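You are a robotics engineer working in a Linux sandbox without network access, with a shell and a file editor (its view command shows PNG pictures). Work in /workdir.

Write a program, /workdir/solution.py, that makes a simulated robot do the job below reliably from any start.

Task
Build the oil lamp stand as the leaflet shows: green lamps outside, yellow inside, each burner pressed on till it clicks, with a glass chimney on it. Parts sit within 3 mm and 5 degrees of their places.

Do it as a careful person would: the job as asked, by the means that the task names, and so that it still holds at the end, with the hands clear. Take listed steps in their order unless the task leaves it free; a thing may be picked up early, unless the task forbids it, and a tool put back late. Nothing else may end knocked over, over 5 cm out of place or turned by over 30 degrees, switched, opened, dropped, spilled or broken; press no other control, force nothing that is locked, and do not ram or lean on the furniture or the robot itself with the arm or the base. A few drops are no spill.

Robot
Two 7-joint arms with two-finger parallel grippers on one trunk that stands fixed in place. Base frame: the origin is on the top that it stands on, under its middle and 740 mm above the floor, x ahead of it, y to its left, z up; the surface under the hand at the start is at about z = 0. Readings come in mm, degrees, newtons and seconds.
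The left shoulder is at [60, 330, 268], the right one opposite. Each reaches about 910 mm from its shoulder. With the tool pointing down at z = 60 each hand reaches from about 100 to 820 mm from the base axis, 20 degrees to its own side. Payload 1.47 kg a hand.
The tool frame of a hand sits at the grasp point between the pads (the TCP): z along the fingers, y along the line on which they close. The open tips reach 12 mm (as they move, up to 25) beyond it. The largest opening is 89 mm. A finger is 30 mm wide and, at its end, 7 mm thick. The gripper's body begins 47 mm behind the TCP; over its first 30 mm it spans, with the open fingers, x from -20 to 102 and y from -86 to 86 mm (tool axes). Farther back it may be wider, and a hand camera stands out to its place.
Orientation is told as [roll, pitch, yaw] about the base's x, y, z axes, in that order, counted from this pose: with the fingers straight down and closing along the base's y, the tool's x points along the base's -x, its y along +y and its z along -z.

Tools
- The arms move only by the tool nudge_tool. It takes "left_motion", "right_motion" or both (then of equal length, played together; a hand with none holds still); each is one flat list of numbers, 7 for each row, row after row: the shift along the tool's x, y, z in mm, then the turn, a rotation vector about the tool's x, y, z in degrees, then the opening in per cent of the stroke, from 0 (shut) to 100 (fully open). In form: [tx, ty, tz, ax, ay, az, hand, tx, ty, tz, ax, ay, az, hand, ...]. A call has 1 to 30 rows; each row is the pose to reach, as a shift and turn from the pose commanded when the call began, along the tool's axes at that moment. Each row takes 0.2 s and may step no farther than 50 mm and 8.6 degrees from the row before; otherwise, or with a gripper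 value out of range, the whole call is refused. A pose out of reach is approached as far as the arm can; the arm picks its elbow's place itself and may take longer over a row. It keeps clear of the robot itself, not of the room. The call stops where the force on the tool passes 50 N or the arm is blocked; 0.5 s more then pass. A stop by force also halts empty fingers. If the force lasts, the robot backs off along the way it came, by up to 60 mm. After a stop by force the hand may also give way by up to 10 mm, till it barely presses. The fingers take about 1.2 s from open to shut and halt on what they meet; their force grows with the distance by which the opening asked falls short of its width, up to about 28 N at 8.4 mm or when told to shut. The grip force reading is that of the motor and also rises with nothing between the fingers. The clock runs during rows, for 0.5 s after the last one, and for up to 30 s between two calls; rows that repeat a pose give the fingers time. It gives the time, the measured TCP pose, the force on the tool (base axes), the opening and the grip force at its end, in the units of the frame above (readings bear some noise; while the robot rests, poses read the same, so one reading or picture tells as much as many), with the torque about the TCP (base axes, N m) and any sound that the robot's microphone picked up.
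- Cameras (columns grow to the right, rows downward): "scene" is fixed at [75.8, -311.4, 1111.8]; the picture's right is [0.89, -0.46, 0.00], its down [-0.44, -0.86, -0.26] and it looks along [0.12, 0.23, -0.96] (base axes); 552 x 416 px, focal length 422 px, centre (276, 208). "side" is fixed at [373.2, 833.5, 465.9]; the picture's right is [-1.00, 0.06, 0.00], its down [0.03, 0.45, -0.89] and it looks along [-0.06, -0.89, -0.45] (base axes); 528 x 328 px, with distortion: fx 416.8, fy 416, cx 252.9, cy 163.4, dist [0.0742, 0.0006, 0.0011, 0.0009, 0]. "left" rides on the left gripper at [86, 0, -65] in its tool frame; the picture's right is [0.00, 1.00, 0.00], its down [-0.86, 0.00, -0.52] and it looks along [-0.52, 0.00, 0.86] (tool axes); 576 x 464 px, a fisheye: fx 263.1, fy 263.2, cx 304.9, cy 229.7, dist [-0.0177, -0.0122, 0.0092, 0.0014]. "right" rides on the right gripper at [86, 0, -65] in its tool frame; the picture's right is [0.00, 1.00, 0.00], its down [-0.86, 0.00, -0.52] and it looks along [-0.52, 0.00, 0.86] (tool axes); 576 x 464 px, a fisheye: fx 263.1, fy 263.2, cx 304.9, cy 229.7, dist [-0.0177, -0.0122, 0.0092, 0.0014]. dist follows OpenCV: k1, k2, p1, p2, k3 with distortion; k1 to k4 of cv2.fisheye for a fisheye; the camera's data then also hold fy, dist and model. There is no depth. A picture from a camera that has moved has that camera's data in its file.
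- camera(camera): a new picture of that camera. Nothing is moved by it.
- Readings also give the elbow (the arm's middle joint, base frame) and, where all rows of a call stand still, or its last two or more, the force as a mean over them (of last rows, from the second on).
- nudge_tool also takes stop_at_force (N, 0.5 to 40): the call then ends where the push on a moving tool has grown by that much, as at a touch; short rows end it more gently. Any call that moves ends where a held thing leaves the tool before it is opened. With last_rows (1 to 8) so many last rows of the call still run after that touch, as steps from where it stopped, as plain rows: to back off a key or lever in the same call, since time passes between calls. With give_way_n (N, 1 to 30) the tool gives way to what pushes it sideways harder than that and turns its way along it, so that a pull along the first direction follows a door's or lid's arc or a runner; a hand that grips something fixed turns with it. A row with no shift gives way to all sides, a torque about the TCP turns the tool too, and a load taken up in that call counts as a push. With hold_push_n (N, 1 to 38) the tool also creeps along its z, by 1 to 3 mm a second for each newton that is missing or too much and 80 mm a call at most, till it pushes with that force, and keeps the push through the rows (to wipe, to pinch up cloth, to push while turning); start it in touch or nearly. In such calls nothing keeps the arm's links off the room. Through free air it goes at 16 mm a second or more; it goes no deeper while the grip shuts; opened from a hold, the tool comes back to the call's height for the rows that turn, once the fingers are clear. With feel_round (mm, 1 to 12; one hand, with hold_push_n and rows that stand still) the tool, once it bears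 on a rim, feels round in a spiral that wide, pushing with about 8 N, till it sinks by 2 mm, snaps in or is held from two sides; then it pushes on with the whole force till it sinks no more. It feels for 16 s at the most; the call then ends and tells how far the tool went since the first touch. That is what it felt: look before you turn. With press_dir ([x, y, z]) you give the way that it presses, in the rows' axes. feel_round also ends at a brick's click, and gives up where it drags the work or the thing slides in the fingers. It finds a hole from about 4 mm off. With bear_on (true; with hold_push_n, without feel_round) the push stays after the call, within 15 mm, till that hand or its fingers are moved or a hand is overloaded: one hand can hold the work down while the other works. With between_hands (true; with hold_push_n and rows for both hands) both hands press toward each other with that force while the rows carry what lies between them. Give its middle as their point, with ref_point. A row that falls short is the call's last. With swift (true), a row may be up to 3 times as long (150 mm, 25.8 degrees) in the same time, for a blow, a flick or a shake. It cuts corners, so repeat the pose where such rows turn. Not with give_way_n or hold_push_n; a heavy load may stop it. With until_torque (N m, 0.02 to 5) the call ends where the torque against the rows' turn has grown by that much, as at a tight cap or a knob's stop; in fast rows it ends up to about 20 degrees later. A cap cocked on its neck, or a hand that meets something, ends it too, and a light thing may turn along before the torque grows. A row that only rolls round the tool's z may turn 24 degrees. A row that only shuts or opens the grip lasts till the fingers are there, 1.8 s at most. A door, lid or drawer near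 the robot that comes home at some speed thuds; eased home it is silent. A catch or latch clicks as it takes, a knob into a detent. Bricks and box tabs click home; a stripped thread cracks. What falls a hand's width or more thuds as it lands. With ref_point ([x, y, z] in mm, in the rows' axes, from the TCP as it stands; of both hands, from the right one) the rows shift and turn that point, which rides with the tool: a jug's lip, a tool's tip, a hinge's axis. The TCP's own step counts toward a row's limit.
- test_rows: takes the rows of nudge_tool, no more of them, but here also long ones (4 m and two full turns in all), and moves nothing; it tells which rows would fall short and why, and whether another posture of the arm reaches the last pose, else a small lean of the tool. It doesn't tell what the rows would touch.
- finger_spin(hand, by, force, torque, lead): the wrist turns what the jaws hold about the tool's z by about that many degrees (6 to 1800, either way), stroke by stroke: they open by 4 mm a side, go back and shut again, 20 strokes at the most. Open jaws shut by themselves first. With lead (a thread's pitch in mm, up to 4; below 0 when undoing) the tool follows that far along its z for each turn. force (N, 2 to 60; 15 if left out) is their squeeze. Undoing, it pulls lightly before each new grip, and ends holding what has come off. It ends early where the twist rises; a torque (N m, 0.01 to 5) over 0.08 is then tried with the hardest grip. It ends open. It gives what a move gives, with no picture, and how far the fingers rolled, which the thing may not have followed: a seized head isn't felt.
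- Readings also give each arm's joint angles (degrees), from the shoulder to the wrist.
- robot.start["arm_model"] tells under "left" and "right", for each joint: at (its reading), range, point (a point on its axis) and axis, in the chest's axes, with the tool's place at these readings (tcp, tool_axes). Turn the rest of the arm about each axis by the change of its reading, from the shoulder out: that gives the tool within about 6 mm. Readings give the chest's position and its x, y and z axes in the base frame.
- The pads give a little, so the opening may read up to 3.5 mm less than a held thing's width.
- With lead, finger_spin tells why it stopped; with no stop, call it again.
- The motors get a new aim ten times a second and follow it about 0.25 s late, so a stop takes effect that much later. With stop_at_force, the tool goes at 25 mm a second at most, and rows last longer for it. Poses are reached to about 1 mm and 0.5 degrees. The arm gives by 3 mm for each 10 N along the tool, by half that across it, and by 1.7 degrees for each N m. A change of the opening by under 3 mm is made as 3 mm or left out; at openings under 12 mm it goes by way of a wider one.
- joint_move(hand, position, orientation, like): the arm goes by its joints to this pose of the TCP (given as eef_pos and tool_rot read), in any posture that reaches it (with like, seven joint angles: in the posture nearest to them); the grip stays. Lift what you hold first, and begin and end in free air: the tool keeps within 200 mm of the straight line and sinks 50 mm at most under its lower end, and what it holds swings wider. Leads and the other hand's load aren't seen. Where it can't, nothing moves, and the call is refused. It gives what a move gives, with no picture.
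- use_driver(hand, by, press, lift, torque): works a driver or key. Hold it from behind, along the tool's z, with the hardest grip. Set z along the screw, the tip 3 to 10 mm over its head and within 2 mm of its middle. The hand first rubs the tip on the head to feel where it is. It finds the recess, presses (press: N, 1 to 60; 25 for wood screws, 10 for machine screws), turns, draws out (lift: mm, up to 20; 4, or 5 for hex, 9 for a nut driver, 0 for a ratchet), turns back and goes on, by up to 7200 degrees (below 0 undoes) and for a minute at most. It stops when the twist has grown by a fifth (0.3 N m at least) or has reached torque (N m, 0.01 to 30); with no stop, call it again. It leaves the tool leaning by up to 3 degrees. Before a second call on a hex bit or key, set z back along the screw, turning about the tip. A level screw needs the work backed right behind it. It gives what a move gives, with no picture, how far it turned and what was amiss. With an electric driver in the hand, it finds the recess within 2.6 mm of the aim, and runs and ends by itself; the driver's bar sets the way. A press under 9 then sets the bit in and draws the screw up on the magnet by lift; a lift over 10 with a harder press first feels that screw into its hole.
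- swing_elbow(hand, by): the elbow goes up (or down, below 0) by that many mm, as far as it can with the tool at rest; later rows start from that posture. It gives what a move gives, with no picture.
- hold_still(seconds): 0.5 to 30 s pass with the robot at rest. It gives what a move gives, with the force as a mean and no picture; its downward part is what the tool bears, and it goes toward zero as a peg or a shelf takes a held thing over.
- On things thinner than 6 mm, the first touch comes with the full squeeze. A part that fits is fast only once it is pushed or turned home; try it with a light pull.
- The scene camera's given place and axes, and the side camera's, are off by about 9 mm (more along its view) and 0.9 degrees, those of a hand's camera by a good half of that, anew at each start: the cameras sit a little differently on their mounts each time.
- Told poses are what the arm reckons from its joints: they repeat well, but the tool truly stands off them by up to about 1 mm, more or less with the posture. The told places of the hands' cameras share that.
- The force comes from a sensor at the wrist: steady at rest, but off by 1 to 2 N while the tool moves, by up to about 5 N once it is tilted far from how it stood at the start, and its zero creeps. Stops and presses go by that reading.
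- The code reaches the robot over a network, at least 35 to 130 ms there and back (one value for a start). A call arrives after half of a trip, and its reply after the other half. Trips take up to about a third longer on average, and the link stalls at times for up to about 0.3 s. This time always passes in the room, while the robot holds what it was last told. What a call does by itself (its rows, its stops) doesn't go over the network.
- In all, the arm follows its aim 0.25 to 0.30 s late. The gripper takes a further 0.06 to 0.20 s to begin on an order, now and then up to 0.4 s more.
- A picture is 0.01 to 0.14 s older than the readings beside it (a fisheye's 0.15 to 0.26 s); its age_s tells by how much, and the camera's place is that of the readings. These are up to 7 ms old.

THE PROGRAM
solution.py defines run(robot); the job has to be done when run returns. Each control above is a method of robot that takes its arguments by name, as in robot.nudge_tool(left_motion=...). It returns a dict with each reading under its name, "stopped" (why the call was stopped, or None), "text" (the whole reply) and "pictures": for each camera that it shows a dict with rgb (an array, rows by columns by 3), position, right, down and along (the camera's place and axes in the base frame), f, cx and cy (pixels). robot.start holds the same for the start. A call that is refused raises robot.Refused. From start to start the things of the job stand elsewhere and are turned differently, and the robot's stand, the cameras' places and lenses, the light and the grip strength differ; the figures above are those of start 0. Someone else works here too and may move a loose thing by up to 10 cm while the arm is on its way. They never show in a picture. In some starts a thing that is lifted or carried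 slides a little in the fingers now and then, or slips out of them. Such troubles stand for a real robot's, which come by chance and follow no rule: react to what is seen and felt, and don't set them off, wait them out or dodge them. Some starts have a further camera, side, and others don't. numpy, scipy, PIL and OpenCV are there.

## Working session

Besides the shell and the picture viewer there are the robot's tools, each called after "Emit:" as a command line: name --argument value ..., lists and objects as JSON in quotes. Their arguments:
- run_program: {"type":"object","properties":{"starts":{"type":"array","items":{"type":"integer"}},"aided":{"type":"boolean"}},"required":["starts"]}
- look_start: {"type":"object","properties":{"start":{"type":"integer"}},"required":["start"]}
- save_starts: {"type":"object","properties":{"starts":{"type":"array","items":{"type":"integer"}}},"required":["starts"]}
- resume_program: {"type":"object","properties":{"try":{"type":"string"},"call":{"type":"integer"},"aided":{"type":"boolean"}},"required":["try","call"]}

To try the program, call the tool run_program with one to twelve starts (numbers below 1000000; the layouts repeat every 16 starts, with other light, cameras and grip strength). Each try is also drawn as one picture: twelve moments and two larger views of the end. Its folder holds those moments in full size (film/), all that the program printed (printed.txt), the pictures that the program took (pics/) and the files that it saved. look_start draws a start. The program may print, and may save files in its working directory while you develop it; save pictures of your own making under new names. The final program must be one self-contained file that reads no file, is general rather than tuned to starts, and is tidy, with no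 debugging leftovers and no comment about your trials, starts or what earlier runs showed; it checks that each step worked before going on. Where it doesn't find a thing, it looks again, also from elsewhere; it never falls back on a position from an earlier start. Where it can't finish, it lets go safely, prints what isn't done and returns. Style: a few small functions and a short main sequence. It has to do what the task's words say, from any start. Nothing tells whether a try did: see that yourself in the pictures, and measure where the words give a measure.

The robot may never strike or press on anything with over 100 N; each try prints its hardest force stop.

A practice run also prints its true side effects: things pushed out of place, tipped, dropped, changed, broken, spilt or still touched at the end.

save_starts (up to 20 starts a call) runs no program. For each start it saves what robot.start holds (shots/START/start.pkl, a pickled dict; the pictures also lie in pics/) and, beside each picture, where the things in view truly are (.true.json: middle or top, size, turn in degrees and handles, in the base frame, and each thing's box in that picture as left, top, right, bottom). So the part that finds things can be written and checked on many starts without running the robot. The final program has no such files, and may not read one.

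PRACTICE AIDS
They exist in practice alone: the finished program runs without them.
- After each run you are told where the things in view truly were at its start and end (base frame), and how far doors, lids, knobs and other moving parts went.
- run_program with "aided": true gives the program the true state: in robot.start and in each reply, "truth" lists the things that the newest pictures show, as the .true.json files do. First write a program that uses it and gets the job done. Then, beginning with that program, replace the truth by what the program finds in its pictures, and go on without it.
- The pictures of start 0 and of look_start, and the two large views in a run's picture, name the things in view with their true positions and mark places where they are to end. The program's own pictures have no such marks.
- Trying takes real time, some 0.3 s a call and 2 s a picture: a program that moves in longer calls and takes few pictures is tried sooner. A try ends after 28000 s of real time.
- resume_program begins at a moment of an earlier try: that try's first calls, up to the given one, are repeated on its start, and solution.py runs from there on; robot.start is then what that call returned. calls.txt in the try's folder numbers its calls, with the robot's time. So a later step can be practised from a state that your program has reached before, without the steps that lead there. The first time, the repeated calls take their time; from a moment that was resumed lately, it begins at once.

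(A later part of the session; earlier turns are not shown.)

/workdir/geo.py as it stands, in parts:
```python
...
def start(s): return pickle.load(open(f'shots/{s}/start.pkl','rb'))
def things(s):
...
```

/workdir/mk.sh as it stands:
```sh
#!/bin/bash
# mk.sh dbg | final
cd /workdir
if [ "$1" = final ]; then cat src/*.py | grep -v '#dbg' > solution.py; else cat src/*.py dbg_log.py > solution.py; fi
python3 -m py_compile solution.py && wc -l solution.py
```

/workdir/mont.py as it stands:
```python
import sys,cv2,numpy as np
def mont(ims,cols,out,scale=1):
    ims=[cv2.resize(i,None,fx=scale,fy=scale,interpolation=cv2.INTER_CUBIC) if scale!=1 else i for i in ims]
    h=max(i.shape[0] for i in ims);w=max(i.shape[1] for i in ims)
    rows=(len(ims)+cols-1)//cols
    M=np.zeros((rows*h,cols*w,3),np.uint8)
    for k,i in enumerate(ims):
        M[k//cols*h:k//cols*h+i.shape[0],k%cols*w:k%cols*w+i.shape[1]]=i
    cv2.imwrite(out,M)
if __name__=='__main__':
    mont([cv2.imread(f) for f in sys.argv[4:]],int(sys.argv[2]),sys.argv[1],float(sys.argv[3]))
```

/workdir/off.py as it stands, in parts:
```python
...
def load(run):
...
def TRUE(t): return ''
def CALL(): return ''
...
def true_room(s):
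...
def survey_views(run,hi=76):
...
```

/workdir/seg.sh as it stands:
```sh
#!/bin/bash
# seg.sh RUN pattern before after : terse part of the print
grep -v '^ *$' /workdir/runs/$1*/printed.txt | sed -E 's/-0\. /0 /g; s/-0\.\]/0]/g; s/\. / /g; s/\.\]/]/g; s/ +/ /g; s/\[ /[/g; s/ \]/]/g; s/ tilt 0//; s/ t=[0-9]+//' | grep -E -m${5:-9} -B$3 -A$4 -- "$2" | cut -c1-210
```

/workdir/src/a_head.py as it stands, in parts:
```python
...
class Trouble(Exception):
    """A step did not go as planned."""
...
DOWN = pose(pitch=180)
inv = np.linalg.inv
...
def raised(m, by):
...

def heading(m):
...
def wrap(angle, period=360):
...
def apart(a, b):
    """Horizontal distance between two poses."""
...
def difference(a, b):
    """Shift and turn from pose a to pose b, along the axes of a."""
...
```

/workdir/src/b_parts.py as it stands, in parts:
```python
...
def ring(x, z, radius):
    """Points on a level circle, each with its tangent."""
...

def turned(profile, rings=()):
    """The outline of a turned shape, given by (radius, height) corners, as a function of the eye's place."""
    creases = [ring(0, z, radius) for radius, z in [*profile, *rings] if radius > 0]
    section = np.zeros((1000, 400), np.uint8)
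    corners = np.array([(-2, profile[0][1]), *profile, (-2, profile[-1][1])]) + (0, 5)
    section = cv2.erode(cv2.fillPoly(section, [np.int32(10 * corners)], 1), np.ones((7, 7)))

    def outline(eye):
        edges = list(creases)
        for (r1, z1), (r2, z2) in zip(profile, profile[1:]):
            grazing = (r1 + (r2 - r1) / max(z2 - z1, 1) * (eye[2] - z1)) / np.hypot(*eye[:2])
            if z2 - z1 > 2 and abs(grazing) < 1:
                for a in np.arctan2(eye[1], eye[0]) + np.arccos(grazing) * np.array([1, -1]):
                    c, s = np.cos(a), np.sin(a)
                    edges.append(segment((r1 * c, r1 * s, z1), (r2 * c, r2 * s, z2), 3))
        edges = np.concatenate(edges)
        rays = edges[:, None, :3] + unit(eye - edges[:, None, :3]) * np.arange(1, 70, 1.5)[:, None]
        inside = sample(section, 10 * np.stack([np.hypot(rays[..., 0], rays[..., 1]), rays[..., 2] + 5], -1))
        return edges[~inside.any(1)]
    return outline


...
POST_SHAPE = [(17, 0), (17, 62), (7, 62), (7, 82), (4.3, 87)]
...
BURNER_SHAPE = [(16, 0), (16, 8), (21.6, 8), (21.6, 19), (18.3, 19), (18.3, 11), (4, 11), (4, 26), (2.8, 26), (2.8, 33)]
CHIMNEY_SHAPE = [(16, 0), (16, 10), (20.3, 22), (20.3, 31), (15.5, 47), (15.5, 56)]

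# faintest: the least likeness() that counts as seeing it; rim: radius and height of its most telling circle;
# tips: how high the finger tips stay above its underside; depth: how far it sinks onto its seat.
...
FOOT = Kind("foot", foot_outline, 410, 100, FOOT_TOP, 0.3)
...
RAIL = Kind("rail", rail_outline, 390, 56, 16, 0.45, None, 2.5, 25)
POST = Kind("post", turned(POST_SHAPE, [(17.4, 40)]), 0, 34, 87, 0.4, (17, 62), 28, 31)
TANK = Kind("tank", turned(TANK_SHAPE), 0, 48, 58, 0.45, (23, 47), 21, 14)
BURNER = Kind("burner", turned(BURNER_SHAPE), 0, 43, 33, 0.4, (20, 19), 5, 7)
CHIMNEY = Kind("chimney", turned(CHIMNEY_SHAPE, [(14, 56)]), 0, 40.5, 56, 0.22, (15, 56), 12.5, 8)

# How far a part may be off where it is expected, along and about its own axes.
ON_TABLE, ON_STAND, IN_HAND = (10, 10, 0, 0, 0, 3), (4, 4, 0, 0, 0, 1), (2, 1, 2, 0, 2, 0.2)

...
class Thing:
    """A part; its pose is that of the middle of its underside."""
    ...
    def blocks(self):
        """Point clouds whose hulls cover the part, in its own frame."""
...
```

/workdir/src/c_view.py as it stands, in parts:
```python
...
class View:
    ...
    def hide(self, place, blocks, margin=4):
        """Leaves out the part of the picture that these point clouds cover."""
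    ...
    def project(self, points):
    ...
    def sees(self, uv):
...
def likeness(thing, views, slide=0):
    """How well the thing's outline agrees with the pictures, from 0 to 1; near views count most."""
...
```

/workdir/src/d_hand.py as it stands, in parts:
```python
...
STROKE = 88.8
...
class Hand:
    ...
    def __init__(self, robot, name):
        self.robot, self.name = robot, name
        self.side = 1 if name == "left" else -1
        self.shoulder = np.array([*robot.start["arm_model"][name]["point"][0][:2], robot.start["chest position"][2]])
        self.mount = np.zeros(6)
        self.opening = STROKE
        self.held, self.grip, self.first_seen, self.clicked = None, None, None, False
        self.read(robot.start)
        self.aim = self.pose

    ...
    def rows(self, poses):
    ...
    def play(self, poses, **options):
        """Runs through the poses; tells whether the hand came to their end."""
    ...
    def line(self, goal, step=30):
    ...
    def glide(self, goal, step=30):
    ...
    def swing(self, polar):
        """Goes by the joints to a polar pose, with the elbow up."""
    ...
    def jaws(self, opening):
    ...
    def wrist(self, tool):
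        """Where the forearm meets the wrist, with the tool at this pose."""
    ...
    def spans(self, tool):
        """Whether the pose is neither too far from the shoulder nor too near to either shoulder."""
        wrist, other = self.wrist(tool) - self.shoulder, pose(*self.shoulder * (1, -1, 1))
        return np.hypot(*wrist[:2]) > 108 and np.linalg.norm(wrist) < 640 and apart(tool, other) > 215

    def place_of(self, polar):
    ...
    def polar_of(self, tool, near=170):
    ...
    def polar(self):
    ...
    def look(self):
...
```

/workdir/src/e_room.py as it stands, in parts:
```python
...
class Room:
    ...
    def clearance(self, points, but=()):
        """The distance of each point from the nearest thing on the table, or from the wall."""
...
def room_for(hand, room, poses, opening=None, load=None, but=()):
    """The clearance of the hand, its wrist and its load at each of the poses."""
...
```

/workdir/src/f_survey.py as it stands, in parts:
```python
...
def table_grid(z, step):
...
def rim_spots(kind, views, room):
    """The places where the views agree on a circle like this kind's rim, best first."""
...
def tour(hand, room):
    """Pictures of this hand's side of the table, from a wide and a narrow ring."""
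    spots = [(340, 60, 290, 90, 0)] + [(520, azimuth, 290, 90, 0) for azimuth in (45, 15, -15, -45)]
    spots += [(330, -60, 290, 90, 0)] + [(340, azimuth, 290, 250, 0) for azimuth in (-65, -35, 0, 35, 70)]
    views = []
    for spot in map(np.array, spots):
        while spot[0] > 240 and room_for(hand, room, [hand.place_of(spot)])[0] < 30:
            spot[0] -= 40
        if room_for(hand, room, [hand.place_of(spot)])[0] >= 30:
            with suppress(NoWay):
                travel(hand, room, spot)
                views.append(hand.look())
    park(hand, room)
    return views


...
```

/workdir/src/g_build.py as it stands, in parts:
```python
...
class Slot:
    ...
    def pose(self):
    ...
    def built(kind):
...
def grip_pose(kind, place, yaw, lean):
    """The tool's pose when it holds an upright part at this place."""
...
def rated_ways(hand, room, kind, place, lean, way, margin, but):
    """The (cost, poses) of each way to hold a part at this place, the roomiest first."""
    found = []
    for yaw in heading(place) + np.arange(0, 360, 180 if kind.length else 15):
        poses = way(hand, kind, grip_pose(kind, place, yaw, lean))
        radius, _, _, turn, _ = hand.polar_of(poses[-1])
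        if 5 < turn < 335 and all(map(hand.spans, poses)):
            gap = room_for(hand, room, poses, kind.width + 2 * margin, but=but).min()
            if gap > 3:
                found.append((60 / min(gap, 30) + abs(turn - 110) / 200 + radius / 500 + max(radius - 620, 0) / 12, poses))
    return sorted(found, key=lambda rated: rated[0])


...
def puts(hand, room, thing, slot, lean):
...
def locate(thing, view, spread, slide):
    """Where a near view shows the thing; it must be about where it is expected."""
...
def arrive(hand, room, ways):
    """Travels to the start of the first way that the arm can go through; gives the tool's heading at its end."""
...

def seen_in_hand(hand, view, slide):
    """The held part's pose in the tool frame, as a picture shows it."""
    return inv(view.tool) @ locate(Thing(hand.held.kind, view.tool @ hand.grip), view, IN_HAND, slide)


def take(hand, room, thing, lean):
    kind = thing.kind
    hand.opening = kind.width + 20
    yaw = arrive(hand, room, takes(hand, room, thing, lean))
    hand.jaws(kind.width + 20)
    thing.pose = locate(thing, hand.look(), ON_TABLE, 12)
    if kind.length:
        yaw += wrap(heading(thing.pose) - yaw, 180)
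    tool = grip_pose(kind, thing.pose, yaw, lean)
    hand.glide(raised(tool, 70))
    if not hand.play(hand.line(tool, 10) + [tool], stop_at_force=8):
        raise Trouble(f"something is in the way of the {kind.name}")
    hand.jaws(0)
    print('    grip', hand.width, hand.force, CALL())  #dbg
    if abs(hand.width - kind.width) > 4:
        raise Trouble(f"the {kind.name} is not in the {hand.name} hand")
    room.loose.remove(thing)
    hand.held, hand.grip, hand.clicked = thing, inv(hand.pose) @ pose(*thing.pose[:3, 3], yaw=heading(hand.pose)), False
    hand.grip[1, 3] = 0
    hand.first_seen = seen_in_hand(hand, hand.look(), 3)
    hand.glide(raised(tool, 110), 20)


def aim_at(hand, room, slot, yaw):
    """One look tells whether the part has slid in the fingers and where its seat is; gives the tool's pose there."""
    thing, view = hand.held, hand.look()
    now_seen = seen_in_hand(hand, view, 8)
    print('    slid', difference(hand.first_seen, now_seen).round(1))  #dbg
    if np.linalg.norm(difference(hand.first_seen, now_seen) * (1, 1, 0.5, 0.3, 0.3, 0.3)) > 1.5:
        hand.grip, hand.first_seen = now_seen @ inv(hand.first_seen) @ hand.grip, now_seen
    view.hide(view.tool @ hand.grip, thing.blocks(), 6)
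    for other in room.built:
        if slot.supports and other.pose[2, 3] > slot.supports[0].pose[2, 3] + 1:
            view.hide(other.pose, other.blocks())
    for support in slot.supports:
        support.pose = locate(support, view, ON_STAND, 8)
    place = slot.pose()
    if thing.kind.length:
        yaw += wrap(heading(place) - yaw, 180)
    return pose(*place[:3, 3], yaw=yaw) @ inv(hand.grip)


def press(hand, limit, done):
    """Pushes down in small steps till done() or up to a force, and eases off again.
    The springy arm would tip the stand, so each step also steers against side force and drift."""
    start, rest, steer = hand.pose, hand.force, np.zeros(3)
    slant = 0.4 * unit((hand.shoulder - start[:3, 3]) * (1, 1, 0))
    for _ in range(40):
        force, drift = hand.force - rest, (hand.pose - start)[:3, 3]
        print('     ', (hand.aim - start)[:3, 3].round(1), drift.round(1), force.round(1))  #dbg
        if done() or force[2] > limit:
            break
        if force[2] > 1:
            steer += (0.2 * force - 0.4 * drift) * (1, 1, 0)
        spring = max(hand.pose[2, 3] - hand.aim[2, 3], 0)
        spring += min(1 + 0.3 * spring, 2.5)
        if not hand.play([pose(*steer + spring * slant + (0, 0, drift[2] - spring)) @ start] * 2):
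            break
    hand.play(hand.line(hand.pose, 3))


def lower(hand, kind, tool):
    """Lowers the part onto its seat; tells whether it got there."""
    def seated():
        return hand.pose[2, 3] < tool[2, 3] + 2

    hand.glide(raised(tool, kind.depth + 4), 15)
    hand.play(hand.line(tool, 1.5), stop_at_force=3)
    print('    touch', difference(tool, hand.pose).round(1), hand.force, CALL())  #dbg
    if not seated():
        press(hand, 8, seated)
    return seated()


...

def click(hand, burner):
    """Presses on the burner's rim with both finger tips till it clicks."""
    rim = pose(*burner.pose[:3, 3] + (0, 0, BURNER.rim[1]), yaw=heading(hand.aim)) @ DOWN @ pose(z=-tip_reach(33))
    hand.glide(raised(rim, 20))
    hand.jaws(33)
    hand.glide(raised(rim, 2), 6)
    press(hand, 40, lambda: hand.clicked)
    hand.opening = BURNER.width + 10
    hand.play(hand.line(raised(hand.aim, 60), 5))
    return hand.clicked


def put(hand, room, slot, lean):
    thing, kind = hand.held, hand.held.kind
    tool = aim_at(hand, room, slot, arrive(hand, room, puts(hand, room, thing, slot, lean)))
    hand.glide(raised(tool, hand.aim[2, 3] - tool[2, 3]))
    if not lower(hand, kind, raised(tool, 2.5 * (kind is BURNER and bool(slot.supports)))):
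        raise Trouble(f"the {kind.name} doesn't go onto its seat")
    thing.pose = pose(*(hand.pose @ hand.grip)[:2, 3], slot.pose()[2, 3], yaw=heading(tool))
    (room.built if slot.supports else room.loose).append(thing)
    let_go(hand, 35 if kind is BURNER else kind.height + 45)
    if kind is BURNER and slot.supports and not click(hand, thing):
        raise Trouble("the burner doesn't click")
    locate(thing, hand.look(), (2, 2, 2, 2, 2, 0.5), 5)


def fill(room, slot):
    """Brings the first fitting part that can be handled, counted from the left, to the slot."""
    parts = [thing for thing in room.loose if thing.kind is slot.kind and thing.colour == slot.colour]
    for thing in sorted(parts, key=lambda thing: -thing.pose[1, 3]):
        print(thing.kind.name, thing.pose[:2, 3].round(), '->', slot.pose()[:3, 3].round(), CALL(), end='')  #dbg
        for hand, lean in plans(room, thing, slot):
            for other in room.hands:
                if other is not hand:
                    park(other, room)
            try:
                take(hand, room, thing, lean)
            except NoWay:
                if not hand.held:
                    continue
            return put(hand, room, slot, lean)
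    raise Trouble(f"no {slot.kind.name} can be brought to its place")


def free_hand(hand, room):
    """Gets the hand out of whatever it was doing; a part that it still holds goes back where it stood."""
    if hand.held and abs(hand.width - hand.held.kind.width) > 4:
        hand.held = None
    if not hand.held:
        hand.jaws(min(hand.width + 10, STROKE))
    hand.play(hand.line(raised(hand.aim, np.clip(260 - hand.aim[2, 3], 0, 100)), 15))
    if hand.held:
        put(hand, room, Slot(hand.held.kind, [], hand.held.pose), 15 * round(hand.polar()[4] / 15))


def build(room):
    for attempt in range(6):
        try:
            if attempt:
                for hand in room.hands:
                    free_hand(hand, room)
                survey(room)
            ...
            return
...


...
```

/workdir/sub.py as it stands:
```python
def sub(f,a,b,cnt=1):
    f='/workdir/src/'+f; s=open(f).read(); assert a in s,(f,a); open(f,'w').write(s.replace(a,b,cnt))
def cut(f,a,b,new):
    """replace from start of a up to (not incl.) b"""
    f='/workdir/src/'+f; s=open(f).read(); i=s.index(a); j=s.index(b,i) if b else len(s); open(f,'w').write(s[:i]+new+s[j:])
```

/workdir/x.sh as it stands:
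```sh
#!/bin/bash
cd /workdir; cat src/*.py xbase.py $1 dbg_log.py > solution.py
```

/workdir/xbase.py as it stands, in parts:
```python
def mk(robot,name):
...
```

```bash
cd /workdir && cat t8.py; ls runs | tr '\n' ' '; cat geo.py | head -30
```

```text
from off import *
import off,io,contextlib
for s in map(int,sys.argv[1:]):
    room=true_room(s); out=[]; t=time.time()
    while empty_slots(room):
        slot=empty_slots(room)[0]
        parts=sorted([x for x in room.loose if x.kind is slot.kind],key=lambda x:-x.pose[1,3])
        if not parts: print(s,'missing',slot.kind.name); room.built.append(Thing(slot.kind,slot.pose())); continue
        for k,th in enumerate(parts):
            with contextlib.redirect_stdout(io.StringIO()): m=plans(room,th,slot)
            if m: break
        out.append(f"{th.kind.name[:2]}{'*'*k}:{m[0][0].name[0]}{m[0][1] or ''}" if m else f"{th.kind.name}{th.pose[:2,3]}->{slot.pose()[:2,3].round()}NONE")
        room.loose.remove(th); th.pose=slot.pose(); room.built.append(th)
    print(s,' '.join(out),round(time.time()-t))
002_start1 003_start1 004_start4 005_start4 006_start0 006_start4 007_start16 008_start8 009_start8 010_start8 011_start8 012_start8 013_start8 014_start8 015_start8 016_start8 017_start7 018_start17 018_start18 018_start19 018_start7 019_start18 020_start18 021_start18 022_start18 023_start18 024_start18 025_start18 026_start18 027_start18 027_start19 027_start20 028_start19 028_start20 028_start21 028_start22 029_start18 030_start18 031_start32 031_start33 031_start34 031_start35 031_start37 031_start39 031_start40 031_start41 032_start32 033_start32 034_start18 035_start18 036_start18 037_start18 038_start18 039_start18 040_start32 041_start32 042_start32 043_start18 044_start18 045_start18 046_start18 import numpy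 as np, cv2, pickle, json, glob
def project(c,P):
    q=(np.asarray(P,float)-c['position'])@np.array([c['right'],c['down'],c['along']]).T
    r=np.hypot(q[...,0],q[...,1])+1e-9
    if c.get('model')=='fisheye':
        t=np.arctan2(r,q[...,2]); k=c['dist']; s=t*(1+k[0]*t**2+k[1]*t**4+k[2]*t**6+k[3]*t**8)/r
        s=np.where(t<1.2,s,1e3)
    else:
        s=1/np.maximum(q[...,2],1e-3)
        if c.get('dist') is not None: s=s*(1+c['dist'][0]*(r*s)**2)
    return np.stack([c['cx']+c['f']*s*q[...,0],c['cy']+c.get('fy',c['f'])*s*q[...,1]],-1)
def ground(c,z=0,res=4,x=(-300,1100),y=(-1000,1000)):
    X,Y=np.meshgrid(np.arange(x[1],x[0],-res),np.arange(y[1],y[0],-res),indexing='ij')
    uv=project(c,np.stack([X,Y,np.full(X.shape,z)],-1)).astype(np.float32)
    return cv2.remap(c['rgb'],np.clip(uv[...,0],-9,9999),np.clip(uv[...,1],-9,9999),cv2.INTER_LINEAR)
def start(s): return pickle.load(open(f'shots/{s}/start.pkl','rb'))
def things(s):
    T={}
    for f in glob.glob(f'shots/{s}/pics/*.true.json'):
        for t in json.load(open(f))['things']: T[(t['name'],tuple(t['centre']))]=t
    return list(T.values())
```

```bash
cd /workdir && (for s in 0 1 2 3 4 5 6 7 8 9 10 11 12 13 14 15; do echo $s; done) | xargs -P 8 -n 1 python3 t8.py 2>&1 | sort -n; nproc; python3 - <<'E'
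import geo,numpy as np
for s in range(16):
    print(s,len(geo.things(s)),[(t['name'].split()[1][:2],*map(int,t['centre'][:2])) for t in geo.things(s) if t['centre'][0]<90])
E
```

```text
0 po:l po:r ra:r ta:l-15 ta:l-15 ta:r ta:r15 bu:l bu:l bu:r bu:r ch:l ch:l ch:r-30 ch:r 14
1 po:l po:r-15 ra:l ta:l ta:l-15 ta:r ta:r bu:l bu:l bu:r bu:r ch:l ch:l ch:r-15 ch:r 13
2 po:l po:r ra:l ta:l ta:l ta:r ta:r bu:l bu:l bu:r bu:r15 ch:l-15 ch:l-15 ch:r ch:r-30 13
3 po:r po:r ra:r-15 ta:r ta:r ta:r ta:r bu:r bu:r bu:r bu:r ch:l ch:r ch:r15 ch:r 14
4 po:l15 po:r ra:l ta:l ta:l ta:r ta:r bu:l bu:l-15 bu:r bu:r15 ch:l ch:l ch:l ch:r 14
5 po:l-30 po:r ra:r ta:l ta:l ta:r-15 ta:r bu:l bu:l bu:r bu:r ch:l-15 ch:r ch:r ch:r 13
6 po:l po:r ra:r ta:l-15 ta:r ta:r ta:r bu:l bu:l bu:r bu:r ch:l ch:l ch:r-15 ch:r 14
7 po:l po:r ra:r ta:l-15 ta:l ta:r ta:r bu:l bu:l bu:r bu:r ch:l ch:l ch:r15 ch:r 14
8 po:l po:r ra:l ta:l ta:l ta:r ta:r bu:l bu:l bu:r bu:r ch:l ch:l-15 ch:r ch:r 14
9 po:l po:r ra:r ta:l ta:l ta:r-15 ta:r bu:l bu:l bu:r15 bu:r ch:l ch:l ch:r ch:r 14
10 po:l po:l ra:l-15 ta:l-15 ta:l ta:l ta:r bu:l bu:l-15 bu:r bu:r ch:l ch:l ch:r ch:r 14
11 po:l po:l ra:l ta:l ta:l-15 ta:l ta:r bu:l bu:l bu:l bu:l ch:l ch:l ch:l-15 ch:r 14
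12 po:l15 po:r15 ra:r ta:l ta:l ta:r ta:r bu:l bu:l bu:r bu:r ch:l ch:l ch:r15 ch:r 14
13 po:l po:r ra:l ta:l ta:l ta:l ta:r bu:l bu:l-15 bu:r15 bu:r ch:l-15 ch:l ch:r ch:r 13
14 po:l po:r ra:r ta:l ta:r ta:r ta:r bu:l-15 bu:r bu:r bu:r ch:l ch:l ch:r15 ch:r 14
15 po:l-30 po:l ra:l ta:l ta:l ta:l ta:r bu:l bu:l bu:l bu:l ch:l ch:l ch:l ch:r 14
2
0 16 []
1 16 []
2 16 [('ch', 86, -224)]
3 16 []
4 16 [('ta', 29, -104), ('ta', -42, -154)]
5 16 []
6 16 [('ta', 79, 68), ('ta', -10, 213)]
7 16 [('bu', 88, 123)]
8 16 []
9 16 [('bu', 84, -172)]
10 16 []
11 16 []
12 16 []
13 16 [('ch', 58, -138)]
14 16 []
15 16 []
```

```bash
cd /workdir && python3 - <<'E'
import geo,numpy as np,cv2
ims=[]
for s in (4,6):
    st=geo.start(s); ims.append(cv2.resize(st['pictures']['scene']['rgb'][...,::-1],(750,565)))
cv2.imwrite('v/a.png',np.hstack(ims))
st=geo.start(0)
for n in ('left',): 
    m=st['arm_model'][n]; print({k:np.round(v,2).tolist() for k,v in m.items()})
E
```

```text
Traceback (most recent call last):
  File "<stdin>", line 8, in <module>
numpy._core._exceptions._UFuncOutputCastingError: Cannot cast ufunc 'multiply' output from dtype('float64') to dtype('bool') with casting rule 'same_kind'
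```

View /workdir/v/a.png

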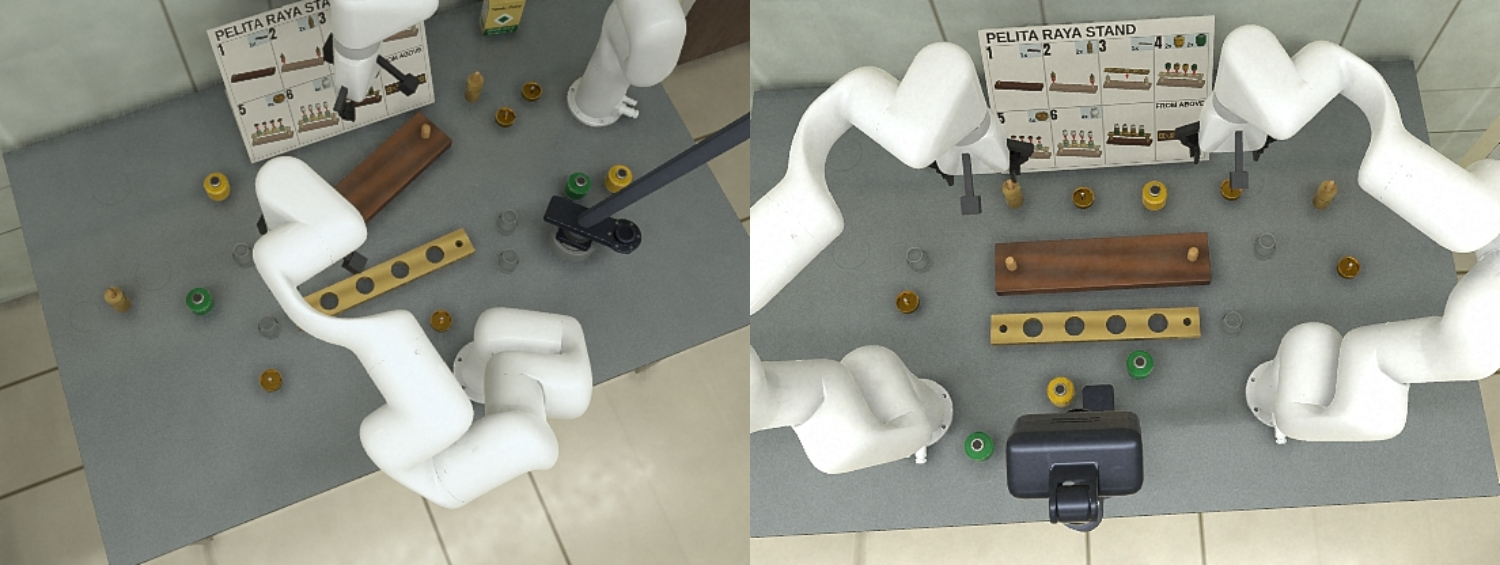

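```bash
cd /workdir && ./seg.sh 028_start20 "^ta[yg] |^tank|Looking|REFUSED|fall short|out of" 0 0 20 | cut -c1-260; echo; ./seg.sh 028_start22 "^ta[yg] |^tank|Looking|REFUSED|fall short|out of" 0 0 20| cut -c1-260; cat > t19.py <<'E'
from off import *
ims=[]
for run in ('028_start20','028_start22'):
    L,H,V=survey_views(run,70)
    g=table_grid(30,10); cov=sum((v.sees(v.project(g))*(np.linalg.norm(g-v.told[:3,3],axis=-1)<480)) for v in V)
    print(run,len(V))
    for row in cov[5:32:2][::-1,40:141:3][:,::-1]: print(''.join(str(min(int(c),9)) for c in row))
E
python3 t19.py
```

```text
tay 708 203 0.74, tag 623 436 0.68, bu 430 518 0.67, bu 225 -204 0.66, bu 196 -287 0.64, po 312 -233 0.62, bu 177 274 0.61, tag 29 -103 0.57, po 772 499 0.56, tay -42 -154 0.46, ch 134 29 0.45, ch 478 426 0.45,
--
tank [624 438] -> [468 184 92] [201] plans l0:6 l15:11
--
tank [708 203] -> [440 111 92] [225] plans l0:10 l15:15
--
tank [-42 -154] -> [412 38 92] [249] plans r0:6 r15:11
--
Looking again: the tank is not in the right hand.
--
tank [-5 -216] -> [413 38 92] [353] plans r15:11 r-15:12
 [360] right hand would fall short: row 4 (row 4: joint 4, 7 at its end (1 is at the shoulder); short by 11.0 mm and 0.0 degrees; another posture of the arm reaches the last pose)
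 [364] right hand would fall short: row 2, 3, 4 (row 2: the arm would meet the robot's body; short by 14.0 mm and 0.0 degrees; no clear posture reaches the last pose from here; it does with the tool turned b
 [368] right hand would fall short: row 2, 3, 4 (row 2: the arm would meet the robot's body; short by 4.0 mm and 0.0 degrees; no clear posture reaches the last pose from here; it does with the tool turned by
--
Looking again: the right hand can't get there.

tay 458 -126 0.79, tay 80 67 0.71, tag 121 -77 0.68, bu 469 15 0.64, bu 294 -488 0.63, bu 470 -280 0.62, bu 270 355 0.60, po 440 -458 0.59, po 476 151 0.57, ch 566 321 0.35, ch 350 334 0.34, ch 342 -330 0.33, c
--
tank [121 -77] -> [327 99 92] [188] plans l0:6 r0:7
--
Looking again: something is in the way of the tank.
--
tay 458 -126 0.77, tay 80 67 0.69, tag 103 -125 0.62, bu 469 15 0.62, bu 470 -280 0.61, bu 294 -488 0.59, bu 270 355 0.59, ch 566 322 0.35, ch 350 334 0.34, ch 342 -330 0.30, ch -4 214 0.25, cl [670 -420] 40cl 
tank [103 -125] -> [328 99 92] [281] plans r0:6 r15:11
--
tank [80 67] -> [327 21 92] [307] plans r0:9 l0:9
 REFUSED joint_move it found no way there; nothing moved
 [308] nudge_tool ['right hand out of reach, approached as far as the arm can: row 8 (row 8: the arm would meet the other arm; short by 14.0 mm and 1.0 degrees)']
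--
tank [458 -126] -> [328 -57 92] [332] plans r0:6 l0:6
--
Looking again: no tank can be brought to its place.
--
Looking again: no tank can be brought to its place.
--
Looking again: no tank can be brought to its place.
028_start20 19
4444555445556667776678777766533333
4444444344445666656675667766333333
3333321334444554445555566654333333
3333221223333334443334455434333333
3332201122333333433334454433222222
3322101112223333233334334333222221
3221001111223333233333332332222211
2111000111122332223332212332221111
1111000111111212222221111121111111
1110000011111100000111111101111111
1110000011100000000011111000011101
1110000000000000000000000000000000
1100000000000000000000000000000000
1000000000000000000000000000000000
028_start22 19
4444555444556667776666544444311111
4444444344445666556664444433111111
3333321334444444445544344322111111
3333221223333334443333332211111111
3333201122333333433333332211011111
3322101112233333233333322111001111
3221001111223333223333211110000111
2111000111122332223332111110000011
1111000111111212222221111110000000
1110000011111100000011111100000000
1110000000000000000001111100000000
1110000000000000000000000000000000
1100000000000000000000000000000000
1000000000000000000000000000000000
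```

```bash
cd /workdir && cat > ex13.py <<'E'
import pickle
def run(robot):
    h=mk(robot,'right'); l=mk(robot,'left'); out=[]
    p=l.polar(); l.swing((p+np.array([230,60,340,90,0]))/2); l.swing(np.array([230,60,340,90,0.]))
    for az in (0,-50,-85,-105,-125):
        for turn in (20,60,100,140,180,220,260,300):
            try: h.swing(np.array([230,az,280,turn,0.]))
            except Trouble as e: print(az,turn,e); continue
            for r in (115,140,175,220):
                for lean in (0,15,-15,30,-30):
                    q=h.polar_of(grip_pose(TANK,h.place_of((r,az,0,0,0))@DOWN,heading(h.place_of((r,az,0,turn,0))),lean),near=turn)
                    t=h.place_of(q)
                    txt=robot._r.test_rows(**h.rows([raised(t,230),raised(t,110),raised(t,50),t]))['text']
                    out.append((az,turn,r,lean,t,txt))
    pickle.dump(out,open('reach.pkl','wb'))
E
./x.sh ex13.py; python3 -c "
import geo
m=geo.start(0)['arm_model']['left']; print(m['range'],m['at'])"
```

```text
[[-175.0, 175.0], [-116.0, 118.0], [-175.0, 175.0], [-3.0, 181.0], [-175.0, 175.0], [-95.0, 178.0], [-175.0, 175.0]] [37.82, -17.78, -15.12, 128.62, -4.92, 68.61, -154.76]
```

Emit:
run_program --starts '[1]'

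```text
start 1: the program ran to its end; ended at 125 s after 844 calls; force stops 0; side effects: none; picture: runs/047_start1/film.png
truly, at the start (base frame, mm): stand foot middle [386.0, -16.0, 30.0], turned -84.0 degrees; bamboo post middle [516.0, -48.0, 44.0], turned -122.0 degrees; bamboo post middle [138.0, -432.0, 44.0], turned -83.0 degrees; bamboo rail middle [189.0, 12.0, 8.0], turned -99.0 degrees; lamp tank middle [255.0, -300.0, 29.0], turned 76.0 degrees; lamp chimney middle [164.0, -250.0, 28.0], turned -127.0 degrees; lamp tank middle [200.0, 272.0, 29.0], turned -16.0 degrees; lamp chimney middle [361.0, 413.0, 28.0], turned -175.0 degrees; lamp tank middle [324.0, -377.0, 29.0], turned -164.0 degrees; lamp chimney middle [497.0, 135.0, 28.0], turned -103.0 degrees; lamp tank middle [396.0, 319.0, 29.0], turned -171.0 degrees; lamp chimney middle [556.0, -298.0, 28.0], turned 75.0 degrees; wick burner middle [524.0, 22.0, 17.0], turned 87.0 degrees; wick burner middle [519.0, -157.0, 17.0], turned 169.0 degrees; wick burner middle [260.0, 368.0, 17.0], turned 154.0 degrees; wick burner middle [441.0, -332.0, 17.0], turned 130.0 degrees
truly, at the end (base frame, mm): stand foot middle [386.0, -16.0, 30.0], turned -84.0 degrees; bamboo post middle [516.0, -48.0, 44.0], turned -122.0 degrees; bamboo post middle [138.0, -432.0, 44.0], turned -83.0 degrees; bamboo rail middle [189.0, 12.0, 8.0], turned -99.0 degrees; lamp tank middle [255.0, -300.0, 29.0], turned 76.0 degrees; lamp chimney middle [164.0, -250.0, 28.0], turned -127.0 degrees; lamp tank middle [200.0, 272.0, 29.0], turned -16.0 degrees; lamp chimney middle [361.0, 413.0, 28.0], turned -175.0 degrees; lamp tank middle [324.0, -377.0, 29.0], turned -164.0 degrees; lamp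 chimney middle [497.0, 135.0, 28.0], turned -103.0 degrees; lamp tank middle [396.0, 319.0, 29.0], turned -171.0 degrees; lamp chimney middle [556.0, -298.0, 28.0], turned 75.0 degrees; wick burner middle [524.0, 22.0, 17.0], turned 87.0 degrees; wick burner middle [519.0, -157.0, 17.0], turned 169.0 degrees; wick burner middle [260.0, 368.0, 17.0], turned 154.0 degrees; wick burner middle [441.0, -332.0, 17.0], turned 130.0 degrees
```

```bash
cd /workdir && cat > t20.py <<'E'
from off import *
from collections import Counter
R=pickle.load(open('runs/047_start1/reach.pkl','rb')); room=true_room(1); h=room.hands[1]; room.loose=[]; room.built=[]
def why(t):
    if 'fall short' not in t: return 'ok'
    m=re.search(r'\(row \d: ([^;(]*)',t); return m[1].strip()[:32]
print(Counter(why(r[5]) for r in R))
for az in (0,-50,-85,-105,-125):
  print('az',az)
  for r in (115,140,175,220):
    s=''
    for lean in (0,15,-15,30,-30):
        for q in R:
            if q[0]==az and q[2]==r and q[3]==lean:
                w=why(q[5]); c='.' if w=='ok' else 'B' if 'body' in w else 'S' if 'itself' in w else 'O' if 'other' in w else 'j'
                mine=all(h.spans(raised(q[4],d)) for d in(0,110)) and room_for(h,room,[raised(q[4],d) for d in (0,50,110)],68).min()>3
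                s+= c if mine else {'.':'_'}.get(c,' ')
        s+='|'
    print(r,s)
E
python3 t20.py
```

```text
Counter({'ok': 360, "the arm would meet the robot's b": 329, 'joint 2, 4 at its end': 76, 'joint 2 at its end': 15, 'joint 1, 4 at its end': 14, 'joint 1, 2, 4 at its end': 6})
az 0
115         |        |    .   | j     j|   j.j  |
140         |j.     .|   ...  |..     .|  j...j |
175  _______|.._   _.|  ..... |...   ..|  ..... |
220 ........|...   ..| .......|...   ..| .......|
az -50
115         |        |   _.   | j     j|   ..j  |
140         |j.     .|   ...  |..     .|  ....j |
175 ________|.._   _.|  ..... |...   ..|  ..... |
220 ........|...   ..| .......|...   ..| .......|
az -85
115         |        |   _._  |_j     j|   ...  |
140         |j.     .|   ...  |..     .|  ..... |
175 ________|.._   _.|  ._... |...   ._|  . ... |
220 ..._....|_..   ._| .. ....|_..   _ | ._ __..|
az -105
115         |        |    ._  | j     j|   j..  |
140         |j.     .|   ...  |_.     .|  j._.. |
175 ________|.._    .|  .._.. |_..   ..|  ._ _. |
220 .._. ___|_._   ._| .__ __.| __   ._| ._  _ .|
az -125
115         |        |    ._  | j     j|   j..  |
140         |j.     j|   ...  |..     .|  j.... |
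175 ________|..     .|  ..... |__.   ..|  .._ . |
220 ........|._.   ..| ...___.|  .   ..| ...  _.|
```

```bash
cd /workdir && cat >> t20.py <<'E'
print()
rows=[]
for q in R:
    t=q[4]; top=t[:3,3]-247*t[:3,2]-h.shoulder; mid=t[:3,3]-120*t[:3,2]-h.shoulder
    rows.append((np.hypot(*top[:2]),np.hypot(*mid[:2]),np.hypot(*(h.wrist(t)-h.shoulder)[:2]),why(q[5])=='ok',q[2],q[3]))
a=np.array(rows)
for k,n in enumerate(('top','mid','wrist')):
    print(n,'ok min',np.sort(a[a[:,3]==1,k])[[0,10,40]].round(),'fail max',np.sort(a[a[:,3]==0,k])[[-1,-5,-15,-40]].round())
print(a[(a[:,3]==0)&(a[:,1]>150)&(a[:,2]>95)].round())
E
python3 t20.py | tail -n +27
```

```text
top ok min [172. 175. 175.] fail max [350. 330. 274. 207.]
mid ok min [143. 160. 172.] fail max [286. 274. 230. 179.]
wrist ok min [98. 99. 99.] fail max [284. 263. 201. 137.]
[[241. 179. 175.   0. 115.  30.]
 [204. 173. 131.   0. 140.  15.]
 [175. 175.  99.   0. 175.   0.]
 [212. 159. 144.   0. 115.  30.]
 [207. 165. 137.   0. 140. -30.]
 [230. 171. 163.   0. 115. -30.]
 [174. 195.  99.   0. 220.  15.]
 [230. 171. 163.   0. 115. -30.]
 [174. 195.  99.   0. 220.  15.]
 [207. 165. 137.   0. 140. -30.]
 [212. 159. 144.   0. 115.  30.]
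 [241. 179. 175.   0. 115.  30.]
 [204. 173. 131.   0. 140.  15.]
 [212. 159. 144.   0. 115.  30.]
 [174. 195.  99.   0. 220.  15.]
 [230. 171. 163.   0. 115. -30.]
 [174. 195.  99.   0. 220.  15.]
 [207. 165. 137.   0. 140. -30.]
 [212. 159. 144.   0. 115.  30.]
 [204. 173. 131.   0. 140.  15.]
 [212. 159. 144.   0. 115.  30.]
 [287. 230. 220.   0. 175. -30.]
 [174. 195.  99.   0. 220.  15.]
 [275. 247. 201.   0. 220. -15.]
 [330. 274. 263.   0. 220. -30.]
 [174. 195.  99.   0. 220.  15.]
 [212. 159. 144.   0. 115.  30.]
 [306. 260. 237.   0. 220.  30.]
 [241. 179. 175.   0. 115.  30.]
 [204. 173. 131.   0. 140.  15.]
 [345. 283. 279.   0. 220.  30.]
 [212. 159. 144.   0. 115.  30.]
 [207. 165. 137.   0. 140. -30.]
 [230. 171. 163.   0. 115. -30.]
 [174. 195.  99.   0. 220.  15.]
 [330. 274. 263.   0. 220. -30.]
 [305. 241. 239.   0. 175. -30.]
 [220. 220. 144.   0. 220.   0.]
 [287. 254. 214.   0. 220. -15.]
 [350. 286. 284.   0. 220. -30.]
 [174. 195.  99.   0. 220.  15.]
 [176. 172. 100.   0. 175.  15.]
 [274. 241. 202.   0. 220. -30.]
 [212. 159. 144.   0. 115.  30.]
 [241. 179. 175.   0. 115.  30.]
 [204. 173. 131.   0. 140.  15.]
 [345. 283. 279.   0. 220.  30.]
 [212. 159. 144.   0. 115.  30.]
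 [306. 260. 237.   0. 220.  30.]
 [207. 165. 137.   0. 140. -30.]
 [176. 172. 100.   0. 175.  15.]
 [230. 171. 163.   0. 115. -30.]
 [174. 195.  99.   0. 220.  15.]
 [350. 286. 284.   0. 220. -30.]
 [287. 230. 220.   0. 175. -30.]
 [174. 195.  99.   0. 220.  15.]
 [330. 274. 263.   0. 220. -30.]
 [176. 172. 100.   0. 175.  15.]
 [212. 159. 144.   0. 115.  30.]
 [183. 160. 109.   0. 140.  15.]]
```

```bash
cd /workdir && cp -r src old/src_047 && python3 - <<'E'
from sub import *
# outlines: glass has no creases
sub('b_parts.py','''def turned(profile, rings=()):
    """The outline of a turned shape, given by (radius, height) corners, as a function of the eye's place."""
    creases = [ring(0, z, radius) for radius, z in [*profile, *rings] if radius > 0]
''','''def turned(profile, rings=None):
    """The outline of a turned shape, given by (radius, height) corners, as a function of the eye's place.
    rings: the circles that show on it, if they are other than those of its corners."""
    creases = [ring(0, z, radius) for radius, z in rings or profile]
''')
sub('b_parts.py','turned(POST_SHAPE, [(17.4, 40)])','turned(POST_SHAPE, POST_SHAPE + [(17.4, 40)])')
sub('b_parts.py','turned(CHIMNEY_SHAPE, [(14, 56)]), 0, 40.5, 56, 0.22, (15, 56)','turned(CHIMNEY_SHAPE, CHIMNEY_RINGS), 0, 40.5, 56, 0.28, (14, 56)')
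sub('b_parts.py','(15.5, 47), (15.5, 56)]\n','(15.5, 47), (15.5, 56)]\nCHIMNEY_RINGS = [(16, 0), (20.3, 27), (15.3, 56), (13.1, 56)]\n')
sub('b_parts.py','ON_TABLE, ON_STAND, IN_HAND = (10, 10, 0, 0, 0, 3), (4, 4, 0, 0, 0, 1), (2, 1, 2, 0, 2, 0.2)','ON_TABLE, ON_STAND = (10, 10, 0, 0, 0, 3), (4, 4, 0, 0, 0, 1)')
sub('d_hand.py','self.held, self.grip, self.first_seen, self.clicked = None, None, None, False','self.held, self.grip, self.clicked = None, None, False')
sub('d_hand.py','''"""Whether the pose is neither too far from the shoulder nor too near to either shoulder."""''','''"""Whether the pose is neither too far from the shoulder nor too near to either shoulder or the table."""''')
sub('d_hand.py','''        return np.hypot(*wrist[:2]) > 108 and np.linalg.norm(wrist) < 640 and apart(tool, other) > 215
''','''        return np.hypot(*wrist[:2]) > 98 and np.linalg.norm(wrist) < 640 and wrist[2] > -150 and apart(tool, other) > 215
''')
sub('f_survey.py','''    spots += [(330, -60, 290, 90, 0)] + [(340''','''    spots += [(330, -60, 290, 90, 0), (230, -80, 290, 250, 0)] + [(340''')
sub('g_build.py','''                found.append((60 / min(gap, 30) + abs(turn - 110) / 200 + radius / 500 + max(radius - 620, 0) / 12, poses))
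''','''                cramp = 320 - radius - np.hypot(*(hand.wrist(poses[-1]) - hand.shoulder)[:2])
                strain = abs(turn - 110) / 200 + radius / 500 + max(radius - 620, 0) / 12 + max(cramp, 0) / 10
                found.append((60 / min(gap, 30) + strain, poses))
''')
cut('g_build.py','def seen_in_hand','def take(','')
sub('g_build.py','''    hand.first_seen = seen_in_hand(hand, hand.look(), 3)
''','')
cut('g_build.py','def aim_at','def press','''def note_slide(hand, view):
    """Corrects the grip where a picture shows that the held part has slid down in the fingers."""
    kind, place = hand.held.kind, view.tool @ hand.grip
    score, slide = max((likeness(Thing(kind, raised(place, -by)), [view], 1), by) for by in np.arange(-2, 20, 0.5))
    print('    slid', slide, round(score, 2), TRUE(Thing(kind, raised(place, -slide))), CALL())  #dbg
    if score > kind.faintest and slide > 2:
        hand.grip = inv(view.tool) @ raised(place, 1 - slide)


def aim_at(hand, room, slot, yaw):
    """Looks past the held part at what is to bear it; gives the part's pose on its seat."""
    view = hand.look()
    note_slide(hand, view)
    view.hide(view.tool @ hand.grip, hand.held.blocks(), 6)
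    for other in room.built:
        if other.pose[2, 3] > slot.supports[0].pose[2, 3] + 1:
            view.hide(other.pose, other.blocks())
    for support in slot.supports:
        support.pose = locate(support, view, ON_STAND, 8)
    place = slot.pose()
    if slot.kind.length:
        yaw += wrap(heading(place) - yaw, 180)
    return pose(*place[:3, 3], yaw=yaw)


''')
cut('g_build.py','def lower','def click','''def lower(hand, place):
    """Lowers the held part onto its seat; tells whether it got there."""
    def seated():
        return (hand.pose @ hand.grip)[2, 3] < place[2, 3] + 2.3

    tool = place @ inv(hand.grip)
    hand.glide(raised(tool, hand.held.kind.depth + 5), 15)
    hand.play(hand.line(tool, 1.5), stop_at_force=3)
    print('    touch', difference(tool, hand.pose).round(1), hand.force, CALL())  #dbg
    if not seated():
        note_slide(hand, hand.look())
    if not seated():
        press(hand, 6, seated)
    return seated()


def let_go(hand, rise):
    hand.jaws(hand.width + 10)
    hand.held = None
    hand.glide(raised(hand.aim, rise), 20)


''')
cut('g_build.py','def put(','def fill','''def put(hand, room, slot, lean):
    thing, kind = hand.held, hand.held.kind
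    place = aim_at(hand, room, slot, arrive(hand, room, puts(hand, room, thing, slot, lean)))
    tool = place @ inv(hand.grip)
    hand.glide(raised(tool, hand.aim[2, 3] - tool[2, 3]))
    if not any(lower(hand, place @ pose(*shift)) for shift in ((0, 0), (1.8, 0), (-1.8, 0), (0, 1.8), (0, -1.8))):
        raise Trouble(f"the {kind.name} doesn't go onto its seat")
    thing.pose = pose(*(hand.pose @ hand.grip)[:2, 3], place[2, 3], yaw=heading(place))
    if kind is BURNER:
        press(hand, 40, lambda: hand.clicked)
    room.built.append(thing)
    let_go(hand, kind.height + 45)
    if kind is BURNER and not hand.clicked and not click(hand, thing):
        raise Trouble("the burner doesn't click")
    locate(thing, hand.look(), (2, 2, 2, 2, 2, 0.5), 5)


def set_down(hand, room, lean):
    """Lowers what the hand holds onto the roomiest spot of the table nearby, till it touches."""
    grid = table_grid(0, 20).reshape(-1, 3)
    rating = np.minimum(room.clearance(grid), 130) - 0.2 * np.linalg.norm(grid - (330, 250 * hand.side, 0), axis=1)
    spot = pose(*grid[rating.argmax()])
    arrive(hand, room, rated_ways(hand, room, hand.held.kind, spot, lean, way_to_take, 5, []))
    hand.glide(raised(hand.aim, -70))
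    hand.play(hand.line(raised(hand.aim, -50), 2), stop_at_force=3)
    let_go(hand, 110)


''')
cut('g_build.py','def free_hand','def build','''def free_hand(hand, room):
    """Gets the hand out of whatever it was doing; a part that it still holds goes back on the table."""
    hand.jaws(0 if hand.held else min(hand.width + 10, STROKE))
    if hand.width < 4:
        hand.held = None
    hand.play(hand.line(raised(hand.aim, np.clip(260 - hand.aim[2, 3], 0, 100)), 15))
    if hand.held:
        set_down(hand, room, 15 * round(hand.polar()[4] / 15))


''')
E
cat > t21.py <<'E'
from off import *
import io,contextlib
K={k.name:k for k in(FOOT,RAIL,POST,TANK,BURNER,CHIMNEY)}
for run in sys.argv[1:]:
    L,H,V=survey_views(run,70); V=[v for v in V if v.tool[2,3]>250]
    s=int(run.split('start')[1])%16; room=true_room(s); T=room.loose; room.loose=[t for t in T if t.kind is RAIL]
    g=[Thing(CHIMNEY,p) for p in rim_spots(CHIMNEY,V,room)]
    tr=[];fa=[]
    for t in g:
        d=min(T,key=lambda q:apart(q.pose,t.pose)); sc=round(likeness(t,V,1),2)
        if apart(d.pose,t.pose)<8 and d.kind is CHIMNEY: tr.append(sc)
        elif apart(d.pose,t.pose)>d.kind.width/2+15: fa.append(sc)
    print(run,np.array(sorted(tr)),np.array(sorted(fa)[-3:]))
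E
ls -d runs/031* runs/028* runs/018* | cut -c6- | xargs -P 2 -n 4 python3 t21.py
```

```text
028_start19 [0.4  0.48 0.51 0.53] [0.18 0.2  0.23]
028_start20 [0.46 0.48 0.49 0.49] [0.22 0.23 0.25]
028_start21 [0.43 0.45 0.49 0.52] [0.16 0.17 0.22]
028_start22 [0.29 0.35 0.4  0.41] [0.15 0.17 0.18]
018_start17 [0.26 0.33 0.35 0.38] [0.17 0.18 0.24]
018_start18 [0.34 0.42 0.42 0.48] [0.15 0.17 0.2 ]
018_start19 [0.42 0.47 0.51 0.53] [0.19 0.2  0.22]
018_start7 [0.44 0.47 0.52 0.53] [0.17 0.18 0.22]
031_start37 [0.34 0.41 0.44 0.45] [0.16 0.17 0.21]
031_start39 [0.41 0.48 0.49 0.5 ] [0.18 0.18 0.22]
031_start40 [0.32 0.39 0.39 0.41] [0.14 0.18 0.2 ]
031_start41 [0.33 0.33 0.45 0.47] [0.17 0.18 0.2 ]
031_start32 [0.4  0.44 0.46 0.51] [0.18 0.2  0.21]
031_start33 [0.3  0.34 0.41 0.48] [0.2  0.2  0.24]
031_start34 [0.38 0.41 0.44 0.46] [0.18 0.2  0.22]
031_start35 [0.36 0.47 0.49 0.51] [0.2  0.21 0.22]
```

```bash
cd /workdir && sed -i 's/0, 40.5, 56, 0.28,/0, 40.5, 56, 0.26,/' src/b_parts.py && ./mk.sh dbg
```

```text
1093 solution.py
```

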